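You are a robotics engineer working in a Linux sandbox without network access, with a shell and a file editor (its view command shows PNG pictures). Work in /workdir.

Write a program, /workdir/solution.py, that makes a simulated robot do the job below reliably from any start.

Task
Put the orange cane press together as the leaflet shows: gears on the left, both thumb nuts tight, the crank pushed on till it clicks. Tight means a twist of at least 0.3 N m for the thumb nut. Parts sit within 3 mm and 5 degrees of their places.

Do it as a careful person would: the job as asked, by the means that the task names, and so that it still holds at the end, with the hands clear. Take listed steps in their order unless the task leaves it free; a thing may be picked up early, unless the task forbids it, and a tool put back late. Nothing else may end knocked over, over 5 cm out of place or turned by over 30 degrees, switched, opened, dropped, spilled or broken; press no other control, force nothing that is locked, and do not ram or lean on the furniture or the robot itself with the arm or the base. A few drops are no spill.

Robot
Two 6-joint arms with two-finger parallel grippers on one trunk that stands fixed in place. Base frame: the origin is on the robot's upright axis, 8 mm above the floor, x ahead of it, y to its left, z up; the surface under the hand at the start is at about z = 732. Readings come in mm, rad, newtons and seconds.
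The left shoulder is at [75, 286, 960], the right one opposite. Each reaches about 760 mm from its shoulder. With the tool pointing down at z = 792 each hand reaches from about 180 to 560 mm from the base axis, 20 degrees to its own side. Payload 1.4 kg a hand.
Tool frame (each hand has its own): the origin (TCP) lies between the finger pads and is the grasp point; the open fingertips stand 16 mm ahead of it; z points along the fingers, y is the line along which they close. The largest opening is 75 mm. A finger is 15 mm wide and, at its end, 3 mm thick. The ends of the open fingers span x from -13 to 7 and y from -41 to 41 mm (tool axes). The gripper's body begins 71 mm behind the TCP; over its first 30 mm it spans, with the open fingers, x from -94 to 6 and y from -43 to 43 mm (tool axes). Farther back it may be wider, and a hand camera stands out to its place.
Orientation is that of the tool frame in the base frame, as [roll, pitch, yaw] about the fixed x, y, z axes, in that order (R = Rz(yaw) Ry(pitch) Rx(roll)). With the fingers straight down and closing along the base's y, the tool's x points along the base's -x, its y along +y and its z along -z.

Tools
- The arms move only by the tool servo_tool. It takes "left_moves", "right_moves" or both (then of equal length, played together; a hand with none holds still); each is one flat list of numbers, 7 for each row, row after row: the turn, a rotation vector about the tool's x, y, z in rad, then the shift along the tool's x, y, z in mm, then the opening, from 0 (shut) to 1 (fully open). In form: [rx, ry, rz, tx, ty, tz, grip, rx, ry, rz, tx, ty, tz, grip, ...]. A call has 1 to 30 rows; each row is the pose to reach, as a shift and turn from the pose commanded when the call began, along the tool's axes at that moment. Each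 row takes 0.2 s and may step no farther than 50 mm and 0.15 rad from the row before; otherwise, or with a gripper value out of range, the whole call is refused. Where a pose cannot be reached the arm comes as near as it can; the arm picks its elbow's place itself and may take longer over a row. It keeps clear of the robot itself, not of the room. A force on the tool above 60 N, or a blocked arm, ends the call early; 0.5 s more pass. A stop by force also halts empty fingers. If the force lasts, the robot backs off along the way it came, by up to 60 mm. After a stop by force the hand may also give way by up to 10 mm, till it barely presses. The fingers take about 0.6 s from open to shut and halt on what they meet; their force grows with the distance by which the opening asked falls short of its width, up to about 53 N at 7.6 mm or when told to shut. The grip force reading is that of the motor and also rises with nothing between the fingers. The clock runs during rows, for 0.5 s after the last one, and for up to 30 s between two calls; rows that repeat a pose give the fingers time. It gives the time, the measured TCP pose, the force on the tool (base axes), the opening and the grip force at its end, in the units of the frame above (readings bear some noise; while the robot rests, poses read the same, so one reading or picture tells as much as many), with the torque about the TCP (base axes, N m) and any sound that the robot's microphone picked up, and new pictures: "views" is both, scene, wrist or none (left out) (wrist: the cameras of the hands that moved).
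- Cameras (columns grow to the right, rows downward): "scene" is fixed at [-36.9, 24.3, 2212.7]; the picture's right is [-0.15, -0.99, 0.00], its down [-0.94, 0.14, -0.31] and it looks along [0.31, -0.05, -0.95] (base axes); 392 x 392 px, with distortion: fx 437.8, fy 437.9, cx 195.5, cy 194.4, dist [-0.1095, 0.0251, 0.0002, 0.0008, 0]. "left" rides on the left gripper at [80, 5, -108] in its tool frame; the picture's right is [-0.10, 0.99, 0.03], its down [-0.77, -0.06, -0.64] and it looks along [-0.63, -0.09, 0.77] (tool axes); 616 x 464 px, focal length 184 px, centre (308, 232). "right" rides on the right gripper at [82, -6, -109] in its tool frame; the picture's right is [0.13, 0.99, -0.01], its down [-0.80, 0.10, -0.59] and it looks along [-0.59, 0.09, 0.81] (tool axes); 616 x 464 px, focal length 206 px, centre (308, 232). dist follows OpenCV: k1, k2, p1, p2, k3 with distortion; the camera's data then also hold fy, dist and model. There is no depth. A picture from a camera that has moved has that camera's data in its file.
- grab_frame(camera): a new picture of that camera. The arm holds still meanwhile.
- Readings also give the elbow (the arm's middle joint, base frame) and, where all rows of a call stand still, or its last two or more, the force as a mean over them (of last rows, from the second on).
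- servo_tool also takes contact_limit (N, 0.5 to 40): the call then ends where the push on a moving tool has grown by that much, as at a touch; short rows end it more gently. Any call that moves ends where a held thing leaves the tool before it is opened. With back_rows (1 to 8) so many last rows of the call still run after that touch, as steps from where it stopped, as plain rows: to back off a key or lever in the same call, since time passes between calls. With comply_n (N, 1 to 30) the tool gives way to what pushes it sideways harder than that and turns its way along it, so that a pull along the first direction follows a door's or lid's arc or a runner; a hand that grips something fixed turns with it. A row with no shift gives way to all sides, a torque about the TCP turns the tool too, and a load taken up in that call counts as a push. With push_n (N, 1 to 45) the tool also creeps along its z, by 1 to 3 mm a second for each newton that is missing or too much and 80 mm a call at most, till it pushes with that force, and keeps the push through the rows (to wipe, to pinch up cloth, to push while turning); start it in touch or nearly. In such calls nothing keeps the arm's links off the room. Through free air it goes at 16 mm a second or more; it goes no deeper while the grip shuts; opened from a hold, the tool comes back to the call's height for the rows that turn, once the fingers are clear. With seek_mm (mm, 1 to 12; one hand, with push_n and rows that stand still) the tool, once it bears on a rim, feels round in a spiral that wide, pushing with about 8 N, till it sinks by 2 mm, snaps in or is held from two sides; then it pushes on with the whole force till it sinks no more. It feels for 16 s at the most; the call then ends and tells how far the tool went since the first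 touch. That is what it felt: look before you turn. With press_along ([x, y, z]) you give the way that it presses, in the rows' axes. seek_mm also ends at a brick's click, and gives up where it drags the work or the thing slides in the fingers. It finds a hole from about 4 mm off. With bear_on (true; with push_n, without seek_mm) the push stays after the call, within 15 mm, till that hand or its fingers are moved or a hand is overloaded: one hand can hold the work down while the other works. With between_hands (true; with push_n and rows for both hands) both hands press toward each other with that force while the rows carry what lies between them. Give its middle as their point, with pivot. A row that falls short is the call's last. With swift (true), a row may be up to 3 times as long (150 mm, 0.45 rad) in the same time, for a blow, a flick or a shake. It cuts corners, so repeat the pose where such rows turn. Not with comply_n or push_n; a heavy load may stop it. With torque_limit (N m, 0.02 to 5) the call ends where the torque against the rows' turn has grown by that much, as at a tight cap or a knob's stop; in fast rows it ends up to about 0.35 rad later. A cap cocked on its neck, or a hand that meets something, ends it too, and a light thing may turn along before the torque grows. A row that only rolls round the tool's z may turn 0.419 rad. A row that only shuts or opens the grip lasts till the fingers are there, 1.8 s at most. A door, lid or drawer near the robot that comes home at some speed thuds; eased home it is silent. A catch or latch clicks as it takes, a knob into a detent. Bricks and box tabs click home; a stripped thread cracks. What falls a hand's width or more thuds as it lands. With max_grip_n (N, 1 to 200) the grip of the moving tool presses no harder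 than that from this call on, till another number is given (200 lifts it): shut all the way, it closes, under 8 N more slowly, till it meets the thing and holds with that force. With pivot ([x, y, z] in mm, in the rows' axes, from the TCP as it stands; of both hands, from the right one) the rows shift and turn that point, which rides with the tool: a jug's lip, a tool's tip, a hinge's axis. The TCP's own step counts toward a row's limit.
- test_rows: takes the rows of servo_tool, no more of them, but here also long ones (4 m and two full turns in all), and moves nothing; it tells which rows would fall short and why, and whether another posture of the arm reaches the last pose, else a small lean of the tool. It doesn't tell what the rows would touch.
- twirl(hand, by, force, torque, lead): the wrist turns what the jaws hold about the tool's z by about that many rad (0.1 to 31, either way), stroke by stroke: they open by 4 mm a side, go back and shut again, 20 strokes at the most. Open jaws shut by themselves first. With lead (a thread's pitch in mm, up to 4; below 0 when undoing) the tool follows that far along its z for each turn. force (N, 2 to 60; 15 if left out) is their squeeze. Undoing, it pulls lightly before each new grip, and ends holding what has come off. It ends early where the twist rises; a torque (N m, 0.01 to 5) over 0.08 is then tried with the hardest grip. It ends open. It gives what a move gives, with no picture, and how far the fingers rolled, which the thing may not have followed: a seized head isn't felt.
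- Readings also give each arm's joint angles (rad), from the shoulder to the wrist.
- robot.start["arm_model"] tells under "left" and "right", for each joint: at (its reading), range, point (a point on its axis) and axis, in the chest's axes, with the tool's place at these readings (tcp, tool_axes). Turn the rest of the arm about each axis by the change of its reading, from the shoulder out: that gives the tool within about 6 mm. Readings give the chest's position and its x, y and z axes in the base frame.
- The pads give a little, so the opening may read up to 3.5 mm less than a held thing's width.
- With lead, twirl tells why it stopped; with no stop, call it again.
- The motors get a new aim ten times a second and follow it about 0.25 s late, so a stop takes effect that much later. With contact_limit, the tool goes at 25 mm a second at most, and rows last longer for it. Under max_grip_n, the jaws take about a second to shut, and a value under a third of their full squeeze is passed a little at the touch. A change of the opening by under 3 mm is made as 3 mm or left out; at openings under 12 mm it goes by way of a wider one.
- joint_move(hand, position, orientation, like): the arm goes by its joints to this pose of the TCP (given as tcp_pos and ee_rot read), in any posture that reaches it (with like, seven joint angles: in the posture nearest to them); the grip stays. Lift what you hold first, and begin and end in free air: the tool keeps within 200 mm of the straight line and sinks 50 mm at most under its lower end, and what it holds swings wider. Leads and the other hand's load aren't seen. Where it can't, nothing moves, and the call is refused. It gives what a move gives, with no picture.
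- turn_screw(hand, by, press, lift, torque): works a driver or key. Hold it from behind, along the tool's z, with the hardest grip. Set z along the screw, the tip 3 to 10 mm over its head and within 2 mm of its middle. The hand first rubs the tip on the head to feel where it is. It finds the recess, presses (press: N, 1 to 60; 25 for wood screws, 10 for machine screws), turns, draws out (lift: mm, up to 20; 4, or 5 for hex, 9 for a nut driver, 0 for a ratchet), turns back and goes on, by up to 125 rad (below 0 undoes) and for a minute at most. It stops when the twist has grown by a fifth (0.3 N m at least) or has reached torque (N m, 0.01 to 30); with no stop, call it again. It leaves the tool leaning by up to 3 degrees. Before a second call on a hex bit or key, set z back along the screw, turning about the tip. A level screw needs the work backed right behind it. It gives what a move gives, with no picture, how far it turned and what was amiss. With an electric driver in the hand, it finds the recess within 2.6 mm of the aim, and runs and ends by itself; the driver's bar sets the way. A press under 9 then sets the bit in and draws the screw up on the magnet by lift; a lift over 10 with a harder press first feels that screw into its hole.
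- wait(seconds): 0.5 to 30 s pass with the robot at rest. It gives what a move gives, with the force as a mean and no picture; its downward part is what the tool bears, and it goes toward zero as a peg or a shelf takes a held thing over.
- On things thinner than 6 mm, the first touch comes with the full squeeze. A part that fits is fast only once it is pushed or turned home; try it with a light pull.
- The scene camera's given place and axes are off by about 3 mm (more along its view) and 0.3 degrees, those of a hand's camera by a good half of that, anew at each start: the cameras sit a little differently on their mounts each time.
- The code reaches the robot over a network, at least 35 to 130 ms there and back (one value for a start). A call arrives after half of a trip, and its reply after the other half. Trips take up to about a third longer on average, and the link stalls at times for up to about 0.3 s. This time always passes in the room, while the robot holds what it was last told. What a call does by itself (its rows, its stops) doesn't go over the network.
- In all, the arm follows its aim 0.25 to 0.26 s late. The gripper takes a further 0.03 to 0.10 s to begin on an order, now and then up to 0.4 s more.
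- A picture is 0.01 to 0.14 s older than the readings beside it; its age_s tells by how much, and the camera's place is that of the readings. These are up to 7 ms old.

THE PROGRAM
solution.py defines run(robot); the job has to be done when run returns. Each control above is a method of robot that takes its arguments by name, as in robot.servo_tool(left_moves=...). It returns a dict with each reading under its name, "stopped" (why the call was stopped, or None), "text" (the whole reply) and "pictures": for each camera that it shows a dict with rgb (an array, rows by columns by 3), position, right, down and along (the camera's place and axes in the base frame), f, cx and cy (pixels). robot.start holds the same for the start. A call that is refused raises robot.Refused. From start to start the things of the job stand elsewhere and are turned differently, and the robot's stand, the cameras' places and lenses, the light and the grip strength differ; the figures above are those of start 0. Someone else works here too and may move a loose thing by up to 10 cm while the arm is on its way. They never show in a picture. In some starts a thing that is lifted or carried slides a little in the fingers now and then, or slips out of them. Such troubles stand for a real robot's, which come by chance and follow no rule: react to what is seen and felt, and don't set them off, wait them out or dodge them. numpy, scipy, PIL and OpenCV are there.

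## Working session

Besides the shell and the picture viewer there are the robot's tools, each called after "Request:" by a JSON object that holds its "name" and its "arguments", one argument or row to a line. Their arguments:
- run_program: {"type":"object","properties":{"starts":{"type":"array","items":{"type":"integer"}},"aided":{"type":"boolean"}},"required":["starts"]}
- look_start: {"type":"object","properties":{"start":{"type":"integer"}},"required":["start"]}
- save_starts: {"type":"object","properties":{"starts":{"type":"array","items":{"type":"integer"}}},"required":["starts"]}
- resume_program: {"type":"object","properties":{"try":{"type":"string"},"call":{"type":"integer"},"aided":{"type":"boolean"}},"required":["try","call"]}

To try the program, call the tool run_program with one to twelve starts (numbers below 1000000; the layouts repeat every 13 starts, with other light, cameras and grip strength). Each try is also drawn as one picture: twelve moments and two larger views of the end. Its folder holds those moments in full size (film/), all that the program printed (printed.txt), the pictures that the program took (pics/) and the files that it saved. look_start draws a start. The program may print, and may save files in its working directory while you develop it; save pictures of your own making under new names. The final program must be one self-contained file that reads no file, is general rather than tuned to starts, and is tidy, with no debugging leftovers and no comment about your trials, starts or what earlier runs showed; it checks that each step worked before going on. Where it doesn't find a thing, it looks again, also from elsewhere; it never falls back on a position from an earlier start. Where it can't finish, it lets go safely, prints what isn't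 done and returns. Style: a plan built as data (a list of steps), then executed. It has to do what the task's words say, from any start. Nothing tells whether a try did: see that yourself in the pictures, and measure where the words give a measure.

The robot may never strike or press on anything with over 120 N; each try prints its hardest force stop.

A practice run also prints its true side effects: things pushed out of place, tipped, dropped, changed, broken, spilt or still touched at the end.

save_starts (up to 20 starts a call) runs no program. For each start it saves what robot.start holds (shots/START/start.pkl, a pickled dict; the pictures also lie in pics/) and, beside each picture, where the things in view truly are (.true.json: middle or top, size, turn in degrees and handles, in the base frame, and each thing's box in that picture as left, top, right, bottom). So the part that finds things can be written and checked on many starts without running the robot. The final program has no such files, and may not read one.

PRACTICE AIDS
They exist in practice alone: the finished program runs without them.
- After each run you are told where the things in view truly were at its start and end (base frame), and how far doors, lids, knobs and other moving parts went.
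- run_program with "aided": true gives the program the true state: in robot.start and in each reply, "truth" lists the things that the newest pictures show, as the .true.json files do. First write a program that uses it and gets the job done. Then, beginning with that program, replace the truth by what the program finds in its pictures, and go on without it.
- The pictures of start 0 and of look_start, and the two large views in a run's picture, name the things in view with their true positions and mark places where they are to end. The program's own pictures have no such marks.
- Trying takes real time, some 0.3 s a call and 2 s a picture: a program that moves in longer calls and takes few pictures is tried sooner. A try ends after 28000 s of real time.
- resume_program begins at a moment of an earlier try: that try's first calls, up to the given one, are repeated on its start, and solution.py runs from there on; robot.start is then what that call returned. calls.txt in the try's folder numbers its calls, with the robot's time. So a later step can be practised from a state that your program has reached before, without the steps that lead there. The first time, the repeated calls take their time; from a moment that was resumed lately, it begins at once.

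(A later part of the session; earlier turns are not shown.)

View /tmp/m.png

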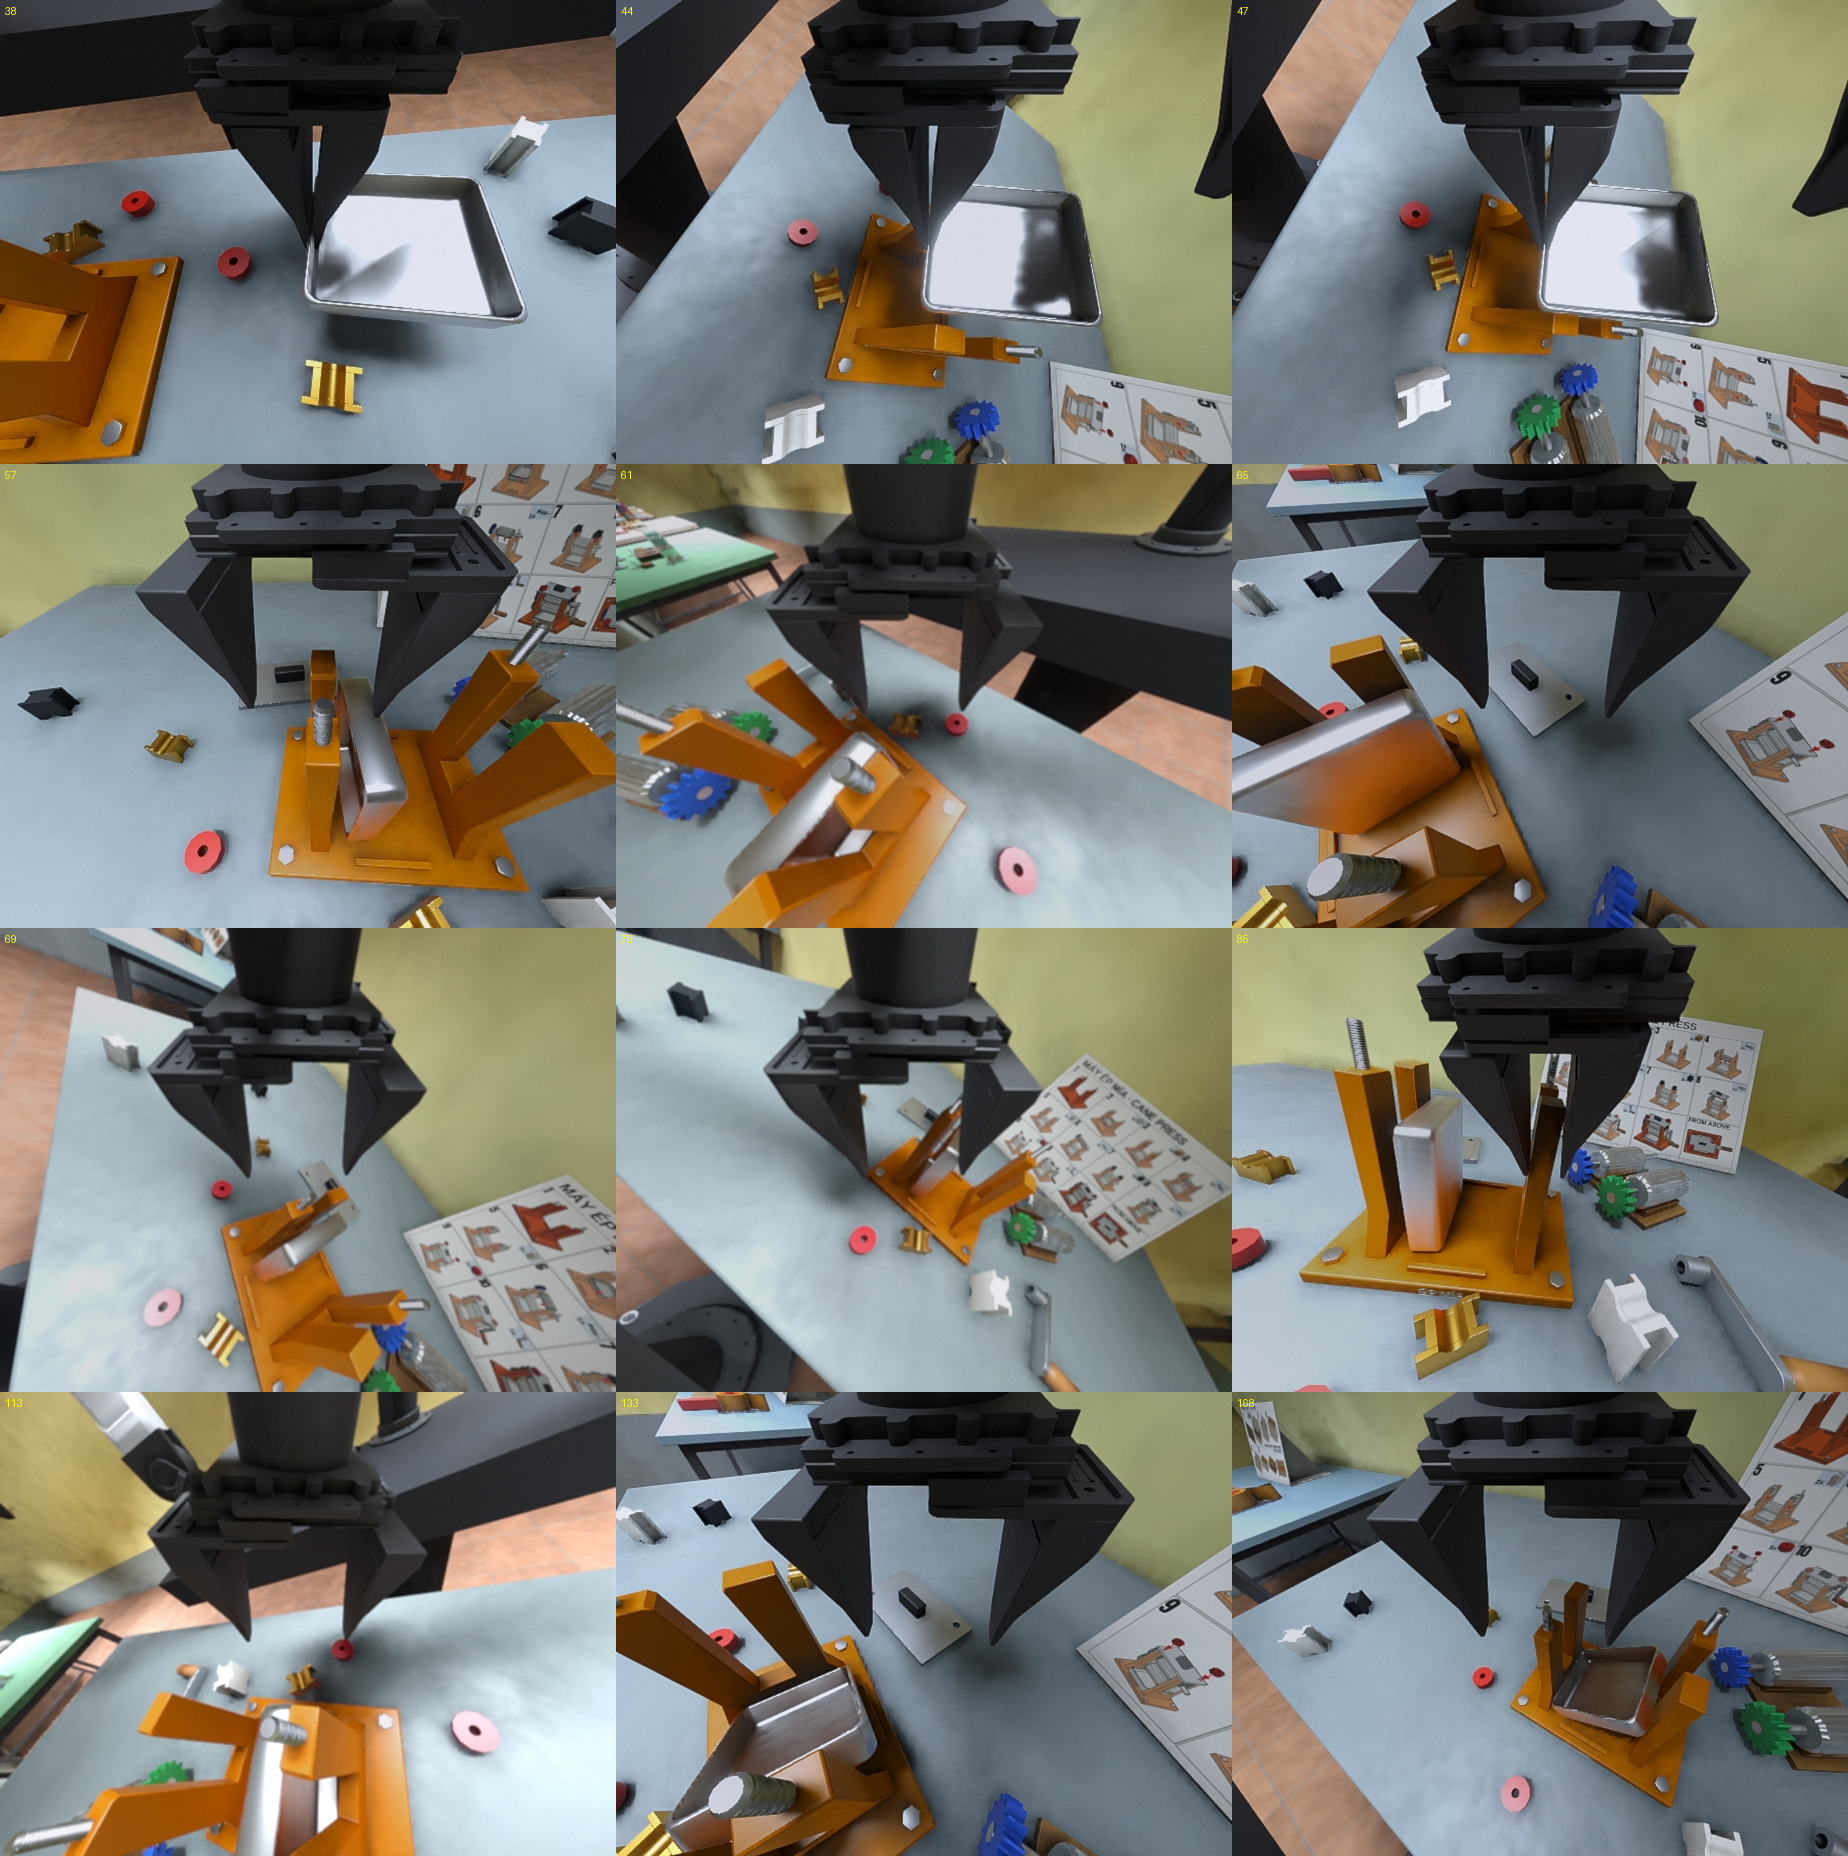

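```bash
cd /workdir && ls && ls dev src && wc -l src/* dev/press.py dev/solution_072.py && cat solution.py && cat dev/cfg.py && cat dev/build.py && cat dev/harness.py
```

```text
dev
pics
runs
shots
solution.py
src
start0
dev:
__pycache__
a.txt
b.txt
bad1.pkl
bad2.pkl
be0.py
bt.py
build.py
c1.py
cal0.py
cfg.py
ck.py
ck2.py
ck3.py
ckf.py
ckv.pkl
ckv.py
ckv2.py
ckv3.pkl
ckv3.py
cl.py
crop.py
crop0.py
drift.py
drift2.py
dv.py
e.py
e1.py
ec.py
ed.py
fin.py
flip.py
flip2.py
fr0.py
fr1.pkl
fr1.py
gm.py
gr0.py
harness.py
k0.py
kin0.py
lag.py
lay.py
lf.py
lg
ly2.py
mkobs.py
mkobs2.py
mont.py
nuts.py
nuts2.py
obs014.pkl
obs019.pkl
ov.py
ovn.py
pa0.py
panall.py
panall0.pkl
panall1.pkl
panall2.py
panoff.py
pans.py
pans2.py
pans3.pkl
pans3.py
pans4.py
pans4_0.pkl
pans4_1.pkl
pans5.py
pans6.py
pf.py
pl.py
pl2.py
pl3.py
pl4.py
plf.py
posneg.pkl
press.py
pu.py
pu2.py
pu3.py
pu4.py
pu5.py
pu6.py
pulses.pkl
pv.pkl
pv.py
rnd.py
rnd2.py
rolloff.py
rp.py
rs.py
sh0.py
slips.py
sm.py
solution_046.py
solution_056.py
solution_061.py
solution_063.py
solution_070.py
solution_072.py
src_033
src_036
src_040
src_043
src_044
src_046
src_052
src_056
src_061
src_063
src_070
src_072
sv.out
sv.py
sv2.py
sv3.py
svall.py
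sw.py
t1.py
t10.py
t11.py
t12.py
t13.py
t14.py
t147.py
t15.py
t16.py
t2.py
t3.py
t4.py
t5.py
t6.py
t7.py
t8.py
t9.py
te.py
tk.py
to.py
tr.py
tsh.py
tsh2.py
tv.py
tz.py
vis0.py
w0.pkl
w1.pkl
w1.py
w10.pkl
w12.pkl
w2.pkl
w2.py
w3.out
w3.pkl
w3.py
w4.pkl
w4.py
w5.pkl
w5.py
w6.pkl
w6.py
w7.pkl
w7.py
w8.out
w8.pkl
w8.py
w9.pkl
w9.py
z1.py
z2.py
z3.py
zoom.py

src:
p1_geometry.py
p2_shapes.py
p3_vision.py
p4_things.py
p5_filter.py
p6_world.py
p7_hand.py
p8_planner.py
p9_work.py
   181 src/p1_geometry.py
   208 src/p2_shapes.py
   227 src/p3_vision.py
   103 src/p4_things.py
   209 src/p5_filter.py
   350 src/p6_world.py
   194 src/p7_hand.py
   383 src/p8_planner.py
   598 src/p9_work.py
  2469 dev/press.py
  2436 dev/solution_072.py
  7358 total
import sys; sys.path.insert(0,'/workdir/dev')
from harness import run
STEPS=[0]
import glob
open('/workdir/dev/press.py','w').write('\n\n'.join(open(f).read() for f in sorted(glob.glob('/workdir/src/p*.py'))))
from dv import *
import traceback,json
class Proxy:
    def __init__(s,r): s.r=r; s.start=r.start; s.Refused=r.Refused; s.n=0; s.L=[]; s.truth=None; s.clock=0; s.k=0; s.swung=0; s.last=-9; s.rs=[]
    def __getattr__(s,name):
        def f(**k):
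            s.n+=1; o=getattr(s.r,name)(**k); s.L.append((s.n,name,k,{a:b for a,b in o.items() if a!='pictures'}))
            if o.get('truth') and o.get('pictures'): s.truth=o['truth']
            for c,p in (o.get('pictures') or {}).items():
                os.makedirs('raw',exist_ok=True); cv2.imwrite(f'raw/{s.n}.png',p['rgb'][...,::-1]); json.dump({a:np.array(b).tolist() for a,b in p.items() if a!='rgb'},open(f'raw/{s.n}.json','w'))
            s.clock=o.get('clock',s.clock)
            for l in o['text'].split('\n'):
                if any(x in l.lower() for x in('sound','heard','click','thud','crack')) or l.startswith('stopped') and 'grew' not in l and 'touch' not in l: print(f'   [{s.n}] !!',l[:200])
            return o
        return f
def install(P,cfg):
    tk=Arm.take
    def take(h,r): tk(h,r); h.force=np.array(r[h.side+'_wrist_force']); h.moment=np.array(r[h.side+'_moment'])
    Arm.take=take
    def trace(cls,name,fmt):
        f=getattr(cls,name)
        def g(*a,**k):
            n=P.n; r=f(*a,**k); t=fmt(r,*a,**k)
            if t: print(f'  [{n}-{P.n}] {name}',t)
            return r
        setattr(cls,name,g)
    def fs(r,h,goal,within,point=np.eye(4),axes=np.eye(4),*a,**k): return f'{r:.1f} '+str((np.kron(np.eye(2),inv(axes[:3,:3]))@difference(h.pose()@point,goal)*np.repeat([1,1/DEG],3)).round(1))+f' F{h.force.round()}'
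    trace(Hand,'settle',fs)
    trace(Hand,'grip',lambda r,h,o,*a,**k:f'{o:.0f} -> {h.width}')
    trace(Hand,'weigh',lambda r,h,*a:h.weight and f'{h.weight:.2f} +-{h.weight_variance**.5:.2f} F{h.force.round()}')
    def fg(r,h,wp,*a,**k):
        if sys._getframe(2).f_code.co_name in('slide',): return 'off '+str((difference(h.pose(),h.pose(wp[-1]))*np.repeat([1,1/DEG],3)).round(1))+f' F{h.force.round()}'
    trace(Hand,'feel',lambda r,h,p:f'{r} off '+str((difference(h.pose(),p[-1])*np.repeat([1,1/DEG],3)).round(1))+f' F{h.force.round()}')
    if cfg.get('GLIDES'): trace(Hand,'glide',fg)
    trace(Hand,'play',lambda r,h,*a,**k:P.A.append((P.n,h.side,h.aim,h.q,h.force,h.moment,h.width,h.drag.copy())))
    trace(Planner,'best_grip',lambda r,p,t,*a,**k:r and f'{r[0].side} at {origin(t.pose()).round()} turn {heading(inv(t.pose())@r[1]@inv(r[2]))/DEG:.0f} tilt {math.acos(-r[1][2,2])/DEG:.0f}')
    trace(Planner,'best_pull',lambda r,p,t:f'!! PULL {r[0].side} {origin(t.pose())[:2].round()} by {r[2][:2].round()} tilt {math.acos(-r[1][2,2])/DEG:.0f}')
    trace(Worker,'drag',lambda r,w,t,*a:f'!! to {origin(t.pose())[:2].round()}')
    trace(Hand,'push',lambda r,h,f,p:f'{norm(f):.0f} F{h.force.round()}')
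    wl=Worker.way_left
    def way_left(w,t,s):
        r=wl(w,t,s); f=sys._getframe(1)
        if f.f_code.co_name=='enter' and P.swung==P.n: P.swung=0; print(f'  depth {s.entry-r:.1f}',t.carrier.force)
        elif f.f_code.co_name in('lower_in','push_on'): print(f'  left {r:.1f}')
        return r
    Worker.way_left=way_left
    trace(Hand,'swing',lambda r,h,t:setattr(P,'swung',P.n))
    def fc(r,w,t,s):
        W=w.world; m=[x for x in P.truth or () if t.kind.name in x['name']]; x=m and min(m,key=lambda x:norm(centre(W,t)-x['centre']))
        return f"off {(difference(P.loc,W.sized(s.seat))*np.repeat([1,1/DEG],3)).round(1)} "+(f"truth {x['centre']} {x['yaw']} {x['tilt']}" if x else '')
    for s in PLAN:
        if s.finish is Worker.check_seat: s.finish=lambda w,t,s:w.check_seat(t,s)
    trace(Worker,'check_seat',fc)
    trace(Hand,'rake',lambda r,h,t,w,p:f'!! {w.round()} F{h.force.round()}')
    trace(Worker,'hover',lambda r,w,t,h,T:f'!! {h.side} tilt {math.acos(-T[2,2])/DEG:.0f}')
    def fl(r,w,v,t,*a): P.loc=t.place.value; return t.carrier is w.frame and f'{r:.2f}'
    trace(World,'locate',fl)
    trace(Worker,'survey',lambda r,w,*a:f'scale {w.world.scale:.3f} {origin(w.world.frame.pose()).round()} '+' '.join(t.kind.name[:5]+str(origin(t.pose()).round().astype(int)[:2]) for t in w.world.loose_things()))
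    ob=World.observe; P.A=[]; os.makedirs('ov',exist_ok=True)
    def observe(w,v,t,*a,**k):
        b=inv(w.frame.pose())@t.pose(); r=ob(w,v,t,*a,**k); who=sys._getframe(1).f_code.co_name
        if t is w.frame:
            if r>getattr(v,'fr',9)+.035 and r>.43: print(f'  [{P.n}] REFRAME {v.fr:.2f} -> {r:.2f}')
            v.fr=max(r,getattr(v,'fr',-1))
        P.rs.append(r)
        if who not in("look","survey","best_fit","rating") and not (a and a[0]==np.inf) and not who.startswith("<"):
            d=difference(inv(w.frame.pose())@t.pose(),b)*np.repeat([1,1/DEG],3); R=lambda x:'-' if x is None else '%.2f'%x
            print(f'  [{P.n}] {who} {R(r)} frame {R(getattr(v,"fr",None))} moved {d.round(1)}'+(' true '+str((-terr(w,t,P.truth)[0]+origin(w.frame.pose())).round(1)) if P.truth and terr(w,t,P.truth)[0] is not None else ''))
            cv2.imwrite(f'ov/{P.n}.jpg',label(draw(v,[(x.kind.shape,w.body(x),w.blockers(v,x)) for x in [t]+[x for x in w.things if x is w.frame or x.carrier is w.frame and x is not t]],3,crop=60,size=(520,520)),f'{P.n} {who} {R(r)}'))
        return r
    World.observe=observe
    tr=World.track
    def track(w,views,t,*a):
        b=inv(w.frame.pose())@t.pose(); P.rs=[]; r=tr(w,views,t,*a); d=difference(inv(w.frame.pose())@t.pose(),b)*np.repeat([1,1/DEG],3)
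        m=[x for x in P.truth or () if t.kind.name in x['name']]; x=m and min(m,key=lambda x:norm(centre(w,t)-x['centre']))
        print(f'  [{P.n}] track',*(round(100*x) for x in P.rs),'fr',*(round(100*getattr(v,'fr',0)) for v in views),f'moved {d.round(1)}'+(f" true {(x['centre']-centre(w,t)+origin(w.frame.pose())).round(1)} tilt {math.acos(min(1,t.pose()[2,2]))/DEG:.1f}/{x['tilt']}" if x else ''))
        for k,v in enumerate(views): cv2.imwrite(f'ov/{P.n+1-len(views)+k}.jpg',label(draw(v,[(x.kind.shape,w.body(x),w.blockers(v,x)) for x in [t]+[x for x in w.things if x is w.frame or x.carrier is w.frame and x is not t]],3,crop=45,size=(520,520)),f'{P.n+1-len(views)+k}'))
        return r
    World.track=track
def run(robot):
    sys.stdout=open('log.txt','w',buffering=1); cfg={}; exec(open('/workdir/dev/cfg.py').read(),globals(),cfg); P=Proxy(robot); install(P,cfg); t0=time.process_time()
    adv=Worker.advance; print(' ',os.getcwd())
    def advance(w,step,planner):
        P.k=getattr(P,'k',0)+1 if getattr(P,'last',-9)>=P.n-1 else 0; P.last=P.n
        if P.k>30: raise RuntimeError('stuck')
        save((w,PLAN.index(step),P.n),f's{P.n}.pkl'); print(f'[{P.n}] {step.title} t={P.clock:.0f} cpu={time.process_time()-t0:.0f}'); return adv(w,step,planner)
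    Worker.advance=advance
    try:
        if cfg.get('FRESH'): P.start=dict(P.start,pictures={c:P.grab_frame(camera=c)['pictures'][c] for c in ('scene','left','right')})
        if cfg.get('RESUME'): w,first,P.n=load('/workdir/runs/'+cfg['RESUME'],P)
        else: w,first=Worker(P),0; w.begin()
        if 'pre' in cfg: cfg['pre'](w,P)
        for i in cfg.get('STEPS',range(99)):
            if first<=i<len(PLAN) and not w.carry_out(PLAN[i]): print('GAVE UP'); break
        if 'STEPS' not in cfg: w.park()
        save((w,i+1 if 'i' in dir() else first,P.n),f's{P.n}.pkl'); print('END',P.n,P.clock,round(time.process_time()-t0),'MB',__import__('resource').getrusage(0).ru_maxrss//1024)
        if 'post' in cfg: cfg['post'](w,P)
    except Exception: traceback.print_exc(file=sys.stdout)
    pickle.dump((P.L,P.A),open('L.pkl','wb'))
```

```bash
cd /workdir && diff -r dev/src_072 src
```

```text
diff -r dev/src_072/p8_planner.py src/p8_planner.py
238,243c238,242
< def best_hook(world, pan, way):
<     """The hand, and the tool pose with its fingertips beside the near wall of the pan, to move it a way by that wall."""
<     x = -PAN_EDGE + (-10 if way @ pan.pose()[:3, 0] > 0 else 20)
<     y, tilt, roll = grid(np.arange(-24, 25, 12), np.arange(4, 50, 8) * DEG, WRIST_ROLLS)
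<     tips = pan.pose() @ world.sized(tool_pose((x, y, 14), 0, tilt, roll))
<     return easiest_drag(world, pan, [tips, tips], way, np.abs(y) / 20)[1]
---
> def best_touch(world, thing, x, z, way, rolls=WRIST_ROLLS):
>     """The hand, and its tool pose with the fingertips at an x and z of a thing in the frame, to draw them a way."""
>     y, tilt, roll = grid(np.arange(-24, 25, 12), np.arange(4, 50, 8) * DEG, rolls)
>     tips = thing.pose() @ world.sized(tool_pose((x, y, z), 0, tilt, roll))
>     return easiest_drag(world, thing, [tips, tips], way, np.abs(y) / 20)[1]
diff -r dev/src_072/p9_work.py src/p9_work.py
331a332,339
>     def hover(self, thing, hand, tool):
>         """Brings the shut fingers over a tool pose at a thing in the frame. Gives that pose, set right by a look."""
>         hold = inv(thing.pose()) @ tool
>         self.go(hand, raised(tool, 40 * Z), 0)
>         self.look(hand)
>         hand.settle(raised(thing.pose() @ hold, 40 * Z), tolerance(1.5, 1.5, 4, 2), tries=4)
>         return thing.pose() @ hold
> 
336c344,345
<         way = (math.copysign(17, pitch - x * DEG / 2) - x) * world.frame.pose()[:3, 0]
---
>         ahead = math.copysign(17, pitch - x * DEG / 2) - x
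>         way = ahead * world.frame.pose()[:3, 0]
338c347
<         choice = on_stop and best_hook(world, pan, way)
---
>         choice = on_stop and best_touch(world, pan, (-10 if ahead > 0 else 20) - PAN_EDGE, 14, way)
341,345c350
<         hand, hook = choice[0], inv(pan.pose()) @ choice[1]
<         self.go(hand, raised(pan.pose() @ hook, 40 * Z), 0)
<         self.look(hand)
<         hand.settle(raised(pan.pose() @ hook, 40 * Z), tolerance(1.5, 1.5, 4, 2), tries=4)
<         hand.rake(pan.pose() @ hook, way, 1.5)
---
>         choice[0].rake(self.hover(pan, *choice), way, 1.5)
347a353,364
>     def mesh_gears(self, bearing, step):
>         """Rolls the blue roller under a bearing that stands a tooth too high. If it is amiss otherwise, it is taken out."""
>         world = self.world
>         height = (bearing.place.value - world.sized(step.seat))[2, 3]
>         if (height > 9 or bearing.refits > 2) and self.take_out(bearing, step):
>             return True
>         roller, way = world.find(BLUE)[0], -18 * world.frame.pose()[:3, 0]
>         choice = best_touch(world, roller, 9, 20, way)
>         if choice:
>             choice[0].rake(self.hover(roller, *choice), way, 4)
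>         return bool(choice)
> 
377a395,410
>     def centre_pan(self, pan, step):
>         """Checks the pan's seat, draws it by its near wall to the middle of its play, and checks again."""
>         self.check_seat(pan, step)
>         world, back = self.world, -self.world.frame.pose()[:3, 0]
>         choice = not pan.amiss and best_touch(world, pan, 24 - PAN_EDGE, 14, 15 * back, (0,))
>         if choice:
>             pan.fitted = False
>             hand, tool = choice[0], self.hover(pan, *choice)
>             way = next((mm for mm in np.arange(0, 25, 0.25)
>                         if gap(gripper_shape(0), raised(tool, mm * back), pan.kind.shape, world.body(pan)) <= 0), 0)
>             hand.feel(between(hand.pose(), tool, 4))
>             for short, within in ((5, 2), (0, 0.6)):
>                 hand.settle(raised(tool, (way - short) * back), tolerance(within, 1.5, 2, 1.5), axes=tool, tries=5)
>             hand.slide(raised(tool, 5 * Z), raised(tool, 50 * Z))
>             self.check_seat(pan, step)
> 
524c557
< def bearing_steps(kind, height, drops):
---
> def bearing_steps(kind, height, drops, **more):
526c559
<                  tolerance(0.9, 0.45, 3.5, (1.8, 1.8, 1.0)), 1.0, drops=drops) for side in SIDES]
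---
>                  tolerance(0.9, 0.45, 3.5, (1.8, 1.8, 1.0)), 1.0, drops=drops, **more) for side in SIDES]
541c574,575
<          (7,), stops=(60, 16), probe=14, shove=20, retake=(13, 0, 3), let_go=Worker.shove_home, mend=Worker.ease_in,
---
>          (7,), stops=(60, 16), probe=14, shove=20, retake=(13, 0, 3),
>          let_go=Worker.shove_home, finish=Worker.centre_pan, mend=Worker.ease_in,
548c582
<     *bearing_steps(BLACK, BLUE_AXIS, (8, 14)),
---
>     *bearing_steps(BLACK, BLUE_AXIS, (8, 14), within=tolerance(4, 4, 2.8, 7), mend=Worker.mesh_gears),
```

```bash
cd /workdir && cat src/p9_work.py | head -330
```

```text
# ------------------------------------------------------------------------------------- the work

SURVEY = np.array([(-15, 340, 1020, 5), (5, 430, 1060, 28), (35, 420, 1060, 25), (55, 350, 1020, 5)])
SURVEY_CHANGES = ((0, 0, 0, 0), (10, 0, -10, 0), (-10, 0, -10, 0), (5, -70, -20, 0))
MOST_MOVES, MOST_REFITS = 30, 6
TIGHT, FIRM, EMPTY = 0.5, 5, 0.9
GROPING = np.array([0.6 * math.sqrt(k) * turn("z", 2.4 * k)[:2, 0] for k in range(36)])


class Worker:
    """Looks, moves and fetches things. `out` lists the hands that are not parked, in the order in which they came."""

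    def __init__(self, robot):
        self.robot, self.belief = robot, Filter()
        self.hands = [Hand(robot, side, self.belief) for side in SIDES]
        self.world = World(self.belief, self.hands, robot.start["pictures"]["scene"])
        self.hands[0].partner, self.hands[1].partner = self.hands[::-1]
        self.out, self.surveys = [], 0

    def scene(self):
        return self.world.scene_view(self.robot.grab_frame(camera="scene")["pictures"]["scene"])

    def begin(self):
        """Lifts both arms and swings them aside."""
        for hand in self.hands:
            hand.rest_here()
            lifted, parked = hand.q - (0, 0.35, 0, 0, 0, 0), stance(hand.side, *PARKED)
            hand.glide([lifted, np.r_[parked[0], lifted[1:]], parked], opening=FULL_OPENING)
            hand.rest_here()

    def look_around(self):
        """Views of the whole table from all cameras, each time from slightly other places."""
        self.park()
        views, change = [self.scene()], SURVEY_CHANGES[self.surveys % len(SURVEY_CHANGES)]
        self.surveys += 1
        for hand in self.hands:
            self.out.append(hand)
            for place in SURVEY + change:
                hand.glide([stance(hand.side, *place)], opening=FULL_OPENING)
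                views.insert(1, self.world.hand_view(hand, hand.picture()))
            hand.glide([stance(hand.side, *place) for place in (SURVEY[2], SURVEY[1], PARKED)])
            self.out.pop()
        return views

    def survey(self, extra=()):
        """Finds the frame, and the parts that are not known yet or no longer where they were, the clearer ones first."""
        world, views = self.world, self.look_around()

        def rating(thing):
            return max(world.observe(view, thing) for view in views) if thing else UNSEEN

        untouched = world.frame is None
        if untouched:
            ahead = (np.abs(AREA_X - 480) < 230) & (np.abs(AREA_Y) < 350)
            world.frame = (self.surveys == 1 and world.discover(views[:1], FRAME, ahead, FAIR)) or world.discover(views, FRAME, ahead)
            if rating(world.frame) < LIKELY:
                world.things, world.frame = [], None
                raise Setback("the frame is not seen")
            world.find_table_top(views)
        else:
            for thing in [thing for thing in [world.frame] + world.loose_things() if rating(thing) < LIKELY and thing.kind.grips]:
                world.distrust(thing.pose(), 0.85)
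                world.forget(thing)
        wanted = ON_THE_TABLE + extra
        for least, kind in itertools.product((FAIR, 0), wanted):
            if len(world.find(kind)) < wanted.count(kind):
                thing = world.discover(views, kind, world.odds * world.trust, least, kind.rests + kind.falls * (not untouched))
                if thing and rating(thing) < (SURE if kind in extra else UNSEEN):
                    world.forget(thing)
                elif thing:
                    thing.has_fallen = not untouched
                    thing.doubt = NO_DOUBT * thing.pose()[2, 2] * (1 if untouched else 0.25)
            if kind is BLUE and untouched and not world.find(REST):
                world.find_rest(views)

    def travel(self, hand, q, opening=None):
        """Takes a hand to a posture by a clear way. Fingers that have no room to open do so at its end."""
        room = Room(self.world, hand, beside=[hand.partner.q])
        if opening and opening > hand.width + 1 and room.arm_clearance(hand.q, opening)[0] < 8:
            self.travel(hand, q)
            return hand.grip(opening)
        route = [hand.q, *room.route(q, hand.width if opening is None else opening)]
        hand.glide(route[1:], 35 if hand.opening else 14, opening)
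        hand.weigh(route[-2])

    def go(self, hand, tool, opening=None, alone=True):
        """Takes a hand to a tool pose; if it is to be alone, the other one makes room first."""
        if alone:
            self.park(but=hand)
        self.out += [hand] * (hand not in self.out)
        self.travel(hand, hand.joints(tool), opening)

    def park(self, but=None):
        while self.out not in ([], [but]):
            self.travel(self.out[-1], stance(self.out[-1].side, *PARKED))
            self.out.pop()

    def look(self, hand, subject=None):
        """Takes a picture with a hand's camera and learns from the things near it, but for the subject."""
        world = self.world
        view = world.hand_view(hand, hand.picture())
        hand.forget_views()
        world.take_bearings(view, hand)
        for thing in world.loose_things():
            if thing is not subject and norm(origin(thing.pose() - view.pose())) < 330:
                self.belief.loosen(thing.place, world.lying(thing.place.value, 0.7, 0.02))
                world.observe(view, thing, 0.5)
        return view

    def watch(self, hand, thing, beside=None):
        """Takes a hand to where its camera sees a thing well, alone or beside the other one at these postures."""
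        hand.tried.append(best_view(self.world, hand, thing, beside))
        self.go(hand, hand.tried[-1], FULL_OPENING, not beside)

    def look_at_load(self, thing, afresh=False):
        """Sees how a thing sits in the fingers, as it may have slid; `afresh`, also which way up it is."""
        views = [self.look(hand, thing) for hand in self.out[::-1]]
        if not self.world.track(views, thing, twist_spread((0.4, 0.1, 0.4), (0.004, 0.012, 0.004), inv(thing.place.value))):
            raise Setback(f"the {thing.kind.name} is not seen in the fingers")
        if afresh and self.world.proves_flipped(views[0], thing):
            raise Setback(f"the {thing.kind.name} is the other way up")

    def make_sure(self, hand, thing, tool):
        """Looks whether a thing is still at its place. Gives a tool pose at the thing, set right by that look."""
        world, grip = self.world, inv(thing.pose()) @ tool
        if world.confirm(self.look(hand, thing), thing) < LIKELY:
            world.distrust(thing.pose(), 0.6)
            world.forget(thing)
            raise Setback(f"the {thing.kind.name} is gone")
        if np.abs(difference(thing.pose() @ grip, tool) / tolerance(15, 15, 15, 14)).max() > 1:
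            raise Setback(f"the {thing.kind.name} is not where it was")
        return thing.pose() @ grip

    def drag(self, thing, hand, tool, stroke):
        """Moves a thing that cannot be gripped where it lies, with the fingertips on top of it."""
        hand.tried.append(tool)
        self.go(hand, raised(tool, 40 * Z), 0)
        tool = self.make_sure(hand, thing, tool)
        hand.slide(raised(tool, 10 * Z), mm=5)
        hand.settle(raised(tool, 6 * Z), tolerance(3, 3, 4, 3), tries=5)
        hand.rake(tool, stroke, 5)
        place = raised(thing.place.value, stroke - IDLE_WAY * unit(stroke))
        self.belief.reset(thing.place, place, self.world.lying(place, 10, 0.2))
        self.world.confirm(self.look(hand, thing), thing)

    def seize(self, hand, thing, tool, way, grip, width):
        """Comes down a way to a tool pose at a thing and shuts the fingers on it."""
        opening = opening_for(width)
        hand.glide(hand.line(hand.pose(), raised(tool, 40 * unit(way))), 12, opening)
        hand.glide(hand.line(hand.pose(), raised(tool, 5 * Z)), 4, contact_limit=1.5 * LIGHT_TOUCH)
        if norm(origin(hand.pose() - tool)) < 22:
            hand.settle(raised(tool, 4 * Z), tolerance(1.5, 1.5, 4, 2), tries=4)
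            hand.settle(tool, tolerance(2, 2, 1.3, 2.5), tries=5)
        arrived = np.abs(difference(hand.pose(), tool) / tolerance(6, 6, 6.5, 7)).max() < 1
        if arrived:
            hand.grip(0)
        if not max(EMPTY, width - 3.5) < hand.width < width + 1.5:
            hand.grip(opening)
            hand.slide(raised(tool, way))
            raise Setback(f"the fingers {'missed' if arrived else 'did not get to'} the {thing.kind.name}")
        place = twist(untwist(inv(hand.pose()) @ tool) * (1, 0, 1, 0, 1, 0)) @ inv(grip)
        self.world.hand_over(thing, hand, place, twist_spread((2.5, 0.7, 2.5), (0.015, 0.02, 0.015), inv(place)))
        hand.bear(thing.kind.weight, apply(place, [thing.kind.balance])[0])

    def pick(self, thing, planner):
        """Takes a thing from the table."""
        choice = planner.best_grip(thing, self.out[:1])
        if choice is None:
            return self.drag(thing, *planner.best_pull(thing))
        hand, tool, grip, width = choice
        hand.tried.append(tool)
        above = raised(tool, way_out(tool))
        self.go(hand, above, FULL_OPENING if Room(self.world, hand).crowding(above, 0 * Z, FULL_OPENING) < 0.5 else opening_for(width))
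        self.seize(hand, thing, self.make_sure(hand, thing, tool), way_out(tool), grip, width)
        thing.home, thing.grip, thing.last_hold = thing.pose(), inv(thing.place.value), None
        hand.slide(raised(hand.pose(), way_out(tool)))

    def lay(self, hand, thing, spot, pose):
        """Lowers the held thing to a pose below it, by touch, and lets it drop onto the spot."""
        world = self.world
        hand.feel(between(hand.pose(), pose @ inv(thing.place.value), 2))
        place = shift(*origin(thing.pose() - pose)[:2]) @ inv(world.table.pose()) @ spot
        hand.release(20)
        world.hand_over(thing, world.table, place, world.lying(place, 3, 0.08))
        hand.slide(raised(hand.pose(), way_out(hand.pose())))

    def set_down(self, hand, thing, spot, tool):
        pose, corners = tool @ thing.place.value, self.world.scale * thing.kind.shape.corners
        pose = shift(z=apply(spot, corners)[:, 2].min() - apply(pose, corners)[:, 2].min()) @ pose
        self.go(hand, raised(pose, 45 * Z) @ inv(thing.place.value))
        self.look_at_load(thing)
        hand.feel(between(hand.pose(), raised(pose, 10 * Z) @ inv(thing.place.value), 4))
        if hand.settle(raised(pose, 7 * Z), tolerance(4, 4, 4, 1.5), thing.place.value, tries=3) > 2.5:
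            self.world.distrust(spot, 0.9)
            hand.slide(raised(hand.pose(), 30 * Z))
            raise Setback("something lies in the way")
        self.lay(hand, thing, spot, pose)

    def put_back(self, thing):
        """Lays the held thing where it was taken from."""
        thing.place.value = inv(thing.grip)
        self.go(thing.carrier, raised(thing.home, way_out(thing.home @ thing.grip)) @ thing.grip)
        self.lay(thing.carrier, thing, thing.home, thing.home)

    def enter(self, hand, thing, step, release):
        """Brings the held thing into the mouth of its seat; if it meets the rim, tries a little aside.

        Gives its poses on the way in, by the way that is left.
        """
        world, mouth = self.world, step.entry

        def on_way(left, aside=0.0):
            way = max(left - step.drops[release], 0) * step.direction + aside
            return world.frame.pose() @ world.sized(raised(step.releases[release], way))

        tools = np.array([on_way(left) for left in (0, step.entry, step.entry + step.hover)]) @ inv(thing.place.value)
        hand.tried.append(tools[0])
        self.go(hand, tools[-1])
        with contextlib.suppress(Setback):
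            margins = np.array([15 * Z, 20 * SIDES[hand.side] * Y, -50 * tools[0, :3, 2]])
            self.watch(hand.partner, thing, list(hand.joints(raised(tools[:, None], margins).reshape(-1, 4, 4))))
        self.look_at_load(thing, afresh=True)
        for aside in step.play * GROPING[:step.tries] @ [X, np.cross(X, step.direction)]:
            hand.slide(*(on_way(mouth + spare, aside) @ inv(thing.place.value) for spare in (12, 9)))
            axes = world.frame.pose()[:3, :3]
            turns, tangent = hand.arc(axes @ step.direction, thing.place.value)
            axes += np.outer(tangent - axes @ step.direction, step.direction)
            for _ in range(3):
                self.look_at_load(thing)
                before = thing.pose()
                miss = hand.settle(raised(on_way(mouth, aside), 7 * tangent), step.aim, thing.place.value, axes)
                if miss < 1 and norm(origin(thing.pose() - before)) < 6:
                    break
            for beyond in (0, 6):
                hand.swing(turns * (step.entry - step.probe - beyond - self.way_left(thing, step)))
                depth = step.entry - self.way_left(thing, step)
                if depth > 0.7 * step.probe:
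                    return on_way
            mouth = step.entry - np.clip(depth - 3, -2.5, 2.5)
        hand.slide(on_way(step.entry + step.hover) @ inv(thing.place.value))
        raise Setback(f"the {thing.kind.name} did not find its way in")

    def way_left(self, thing, step):
        """How far a thing is from its seat along the way in, going by its foremost corner."""
        world, corners = self.world, thing.kind.shape.corners
        now = apply(world.sized(inv(world.frame.pose()) @ thing.pose(), -1), corners)
        return (now @ step.direction).min() - (apply(step.seat, corners) @ step.direction).min()

    def let_go(self, hand, thing, pose):
        hand.release(12)

    def shove_home(self, hand, thing, pose):
        """Lets the pan go on its near stop; the fingertip outside it shoves it off, so that it drops between the stops."""
        frame = self.world.frame.pose()
        hand.settle(pose, tolerance(1.2, 0.5, 1.2, (0.6, 2, 0.5)), thing.place.value, frame)
        start = hand.pose()
        hand.release(18)
        tips = np.sort(apply(inv(frame) @ start, box(3, hand.width / 2, [2 * PAD]))[:, 0])
        goal = raised(start, frame[:3, :3] @ (-PAN_EDGE * self.world.scale - tips[1], 0, 3))
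        for beyond, within in ((-9, 3), (-2, 1.2), (4, 1.5)):
            hand.settle(raised(goal, beyond * frame[:3, 0]), tolerance(within, 0.8, 2, 1.5), axes=frame, tries=4)
        hand.glide(hand.line(goal, raised(goal, 3 * Z - 6 * frame[:3, 0])), 12, hand.width + 6)

    def leave(self, hand, thing, step, way):
        self.world.hand_over(thing, self.world.frame, self.world.sized(step.seat), twist_spread(1.5, 0.03))
        hand.slide(raised(hand.pose(), way))

    def lower_in(self, hand, thing, step, release):
        """Lowers the held thing into its seat and lets it go. It is lined up anew at each stop and where it snags."""
        drop, grip = step.drops[release], inv(thing.place.value)
        way, left_at = (step.entry + step.hover - drop) * Z, inv(step.seat) @ raised(step.releases[release], step.retake - drop * Z)
        thing.last_hold = thing.last_hold or (hand, self.world.sized(left_at) @ grip, way, grip, hand.width)
        on_way, stops, snags = self.enter(hand, thing, step, release), [*step.stops, drop], 0
        while snags < 3:
            hand.feel(between(hand.pose(), on_way(stops[0]) @ inv(thing.place.value), 3))
            left = self.way_left(thing, step) + 2
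            if left > stops[0] + 8:
                snags, stops[-1] = snags + 1, step.drops.max()
            else:
                left = stops.pop(0)
                if not stops:
                    step.let_go(self, hand, thing, on_way(drop))
                    return self.leave(hand, thing, step, way)
            with contextlib.suppress(Setback):
                self.look_at_load(thing)
            hand.settle(on_way(left), tolerance(0.8, 0.7, 2.5, 1.0), thing.place.value, self.world.frame.pose(), 5)
        hand.slide(on_way(step.entry + step.hover) @ inv(thing.place.value))
        raise Setback(f"the {thing.kind.name} did not go in")

    def push_on(self, hand, thing, step, release):
        """Slides the held crank onto its shaft and pushes ever harder till it clicks.

        A light pull tries it; then light pushes bring the roller back to the middle of its play.
        """
        def left_after(*forces):
            for force in forces:
                hand.push(force * inwards, hub)
            return self.way_left(thing, step)

        on_way, clicks = self.enter(hand, thing, step, release), hand.clicks
        inwards, hub = -self.world.frame.pose()[:3, :3] @ step.direction, thing.place.value
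        for force, (x, z) in zip(range(3, 60, 3), np.vstack([0 * GROPING[:6], 6 * GROPING])):
            if hand.clicks == clicks and (force < 10 or self.way_left(thing, step) < 6):
                hand.push(force * inwards, hub @ shift(x, 0, z))
        innermost, pulled = left_after(10, 4, 0), left_after(-3, -4)
        if hand.clicks == clicks or pulled > 11:
            hand.feel(between(hand.pose(), on_way(step.entry + step.hover) @ inv(hub), 4))
            if self.way_left(thing, step) > step.entry:
                raise Setback(f"the {thing.kind.name} did not click")
        for force in np.arange(1.2, 6, 0.2):
            if left_after(force, 0) < innermost + 0.6 * ROLLER_PLAY:
                break
        thing.fitted = True
        hand.release(12)
        self.leave(hand, thing, step, -50 * hand.pose()[:3, 2])

    def take_out(self, thing, step):
        """Takes a thing out of the frame about as it was put in. Tells whether the fingers can get at it."""
        hand, approach, way, grip, width = thing.last_hold
        room, offsets = Room(self.world, hand, thing), np.stack(grid((0, -4, 4), (0, -4, 4), (0, 3)), -1)
        tools = raised(thing.pose() @ approach, offsets)
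        _, choice = cheapest(2 * norm(offsets), lambda i: room.crowding(tools[i], way, width + 6))
        if choice is None:
            return False
        tool, approach = tools[choice], inv(thing.pose()) @ tools[choice]
        self.go(hand, raised(tool, way), opening_for(width))
        self.look(hand)
        self.seize(hand, thing, thing.pose() @ approach, way, grip, width)
        hand.slide(raised(tool, way))
        return True
```

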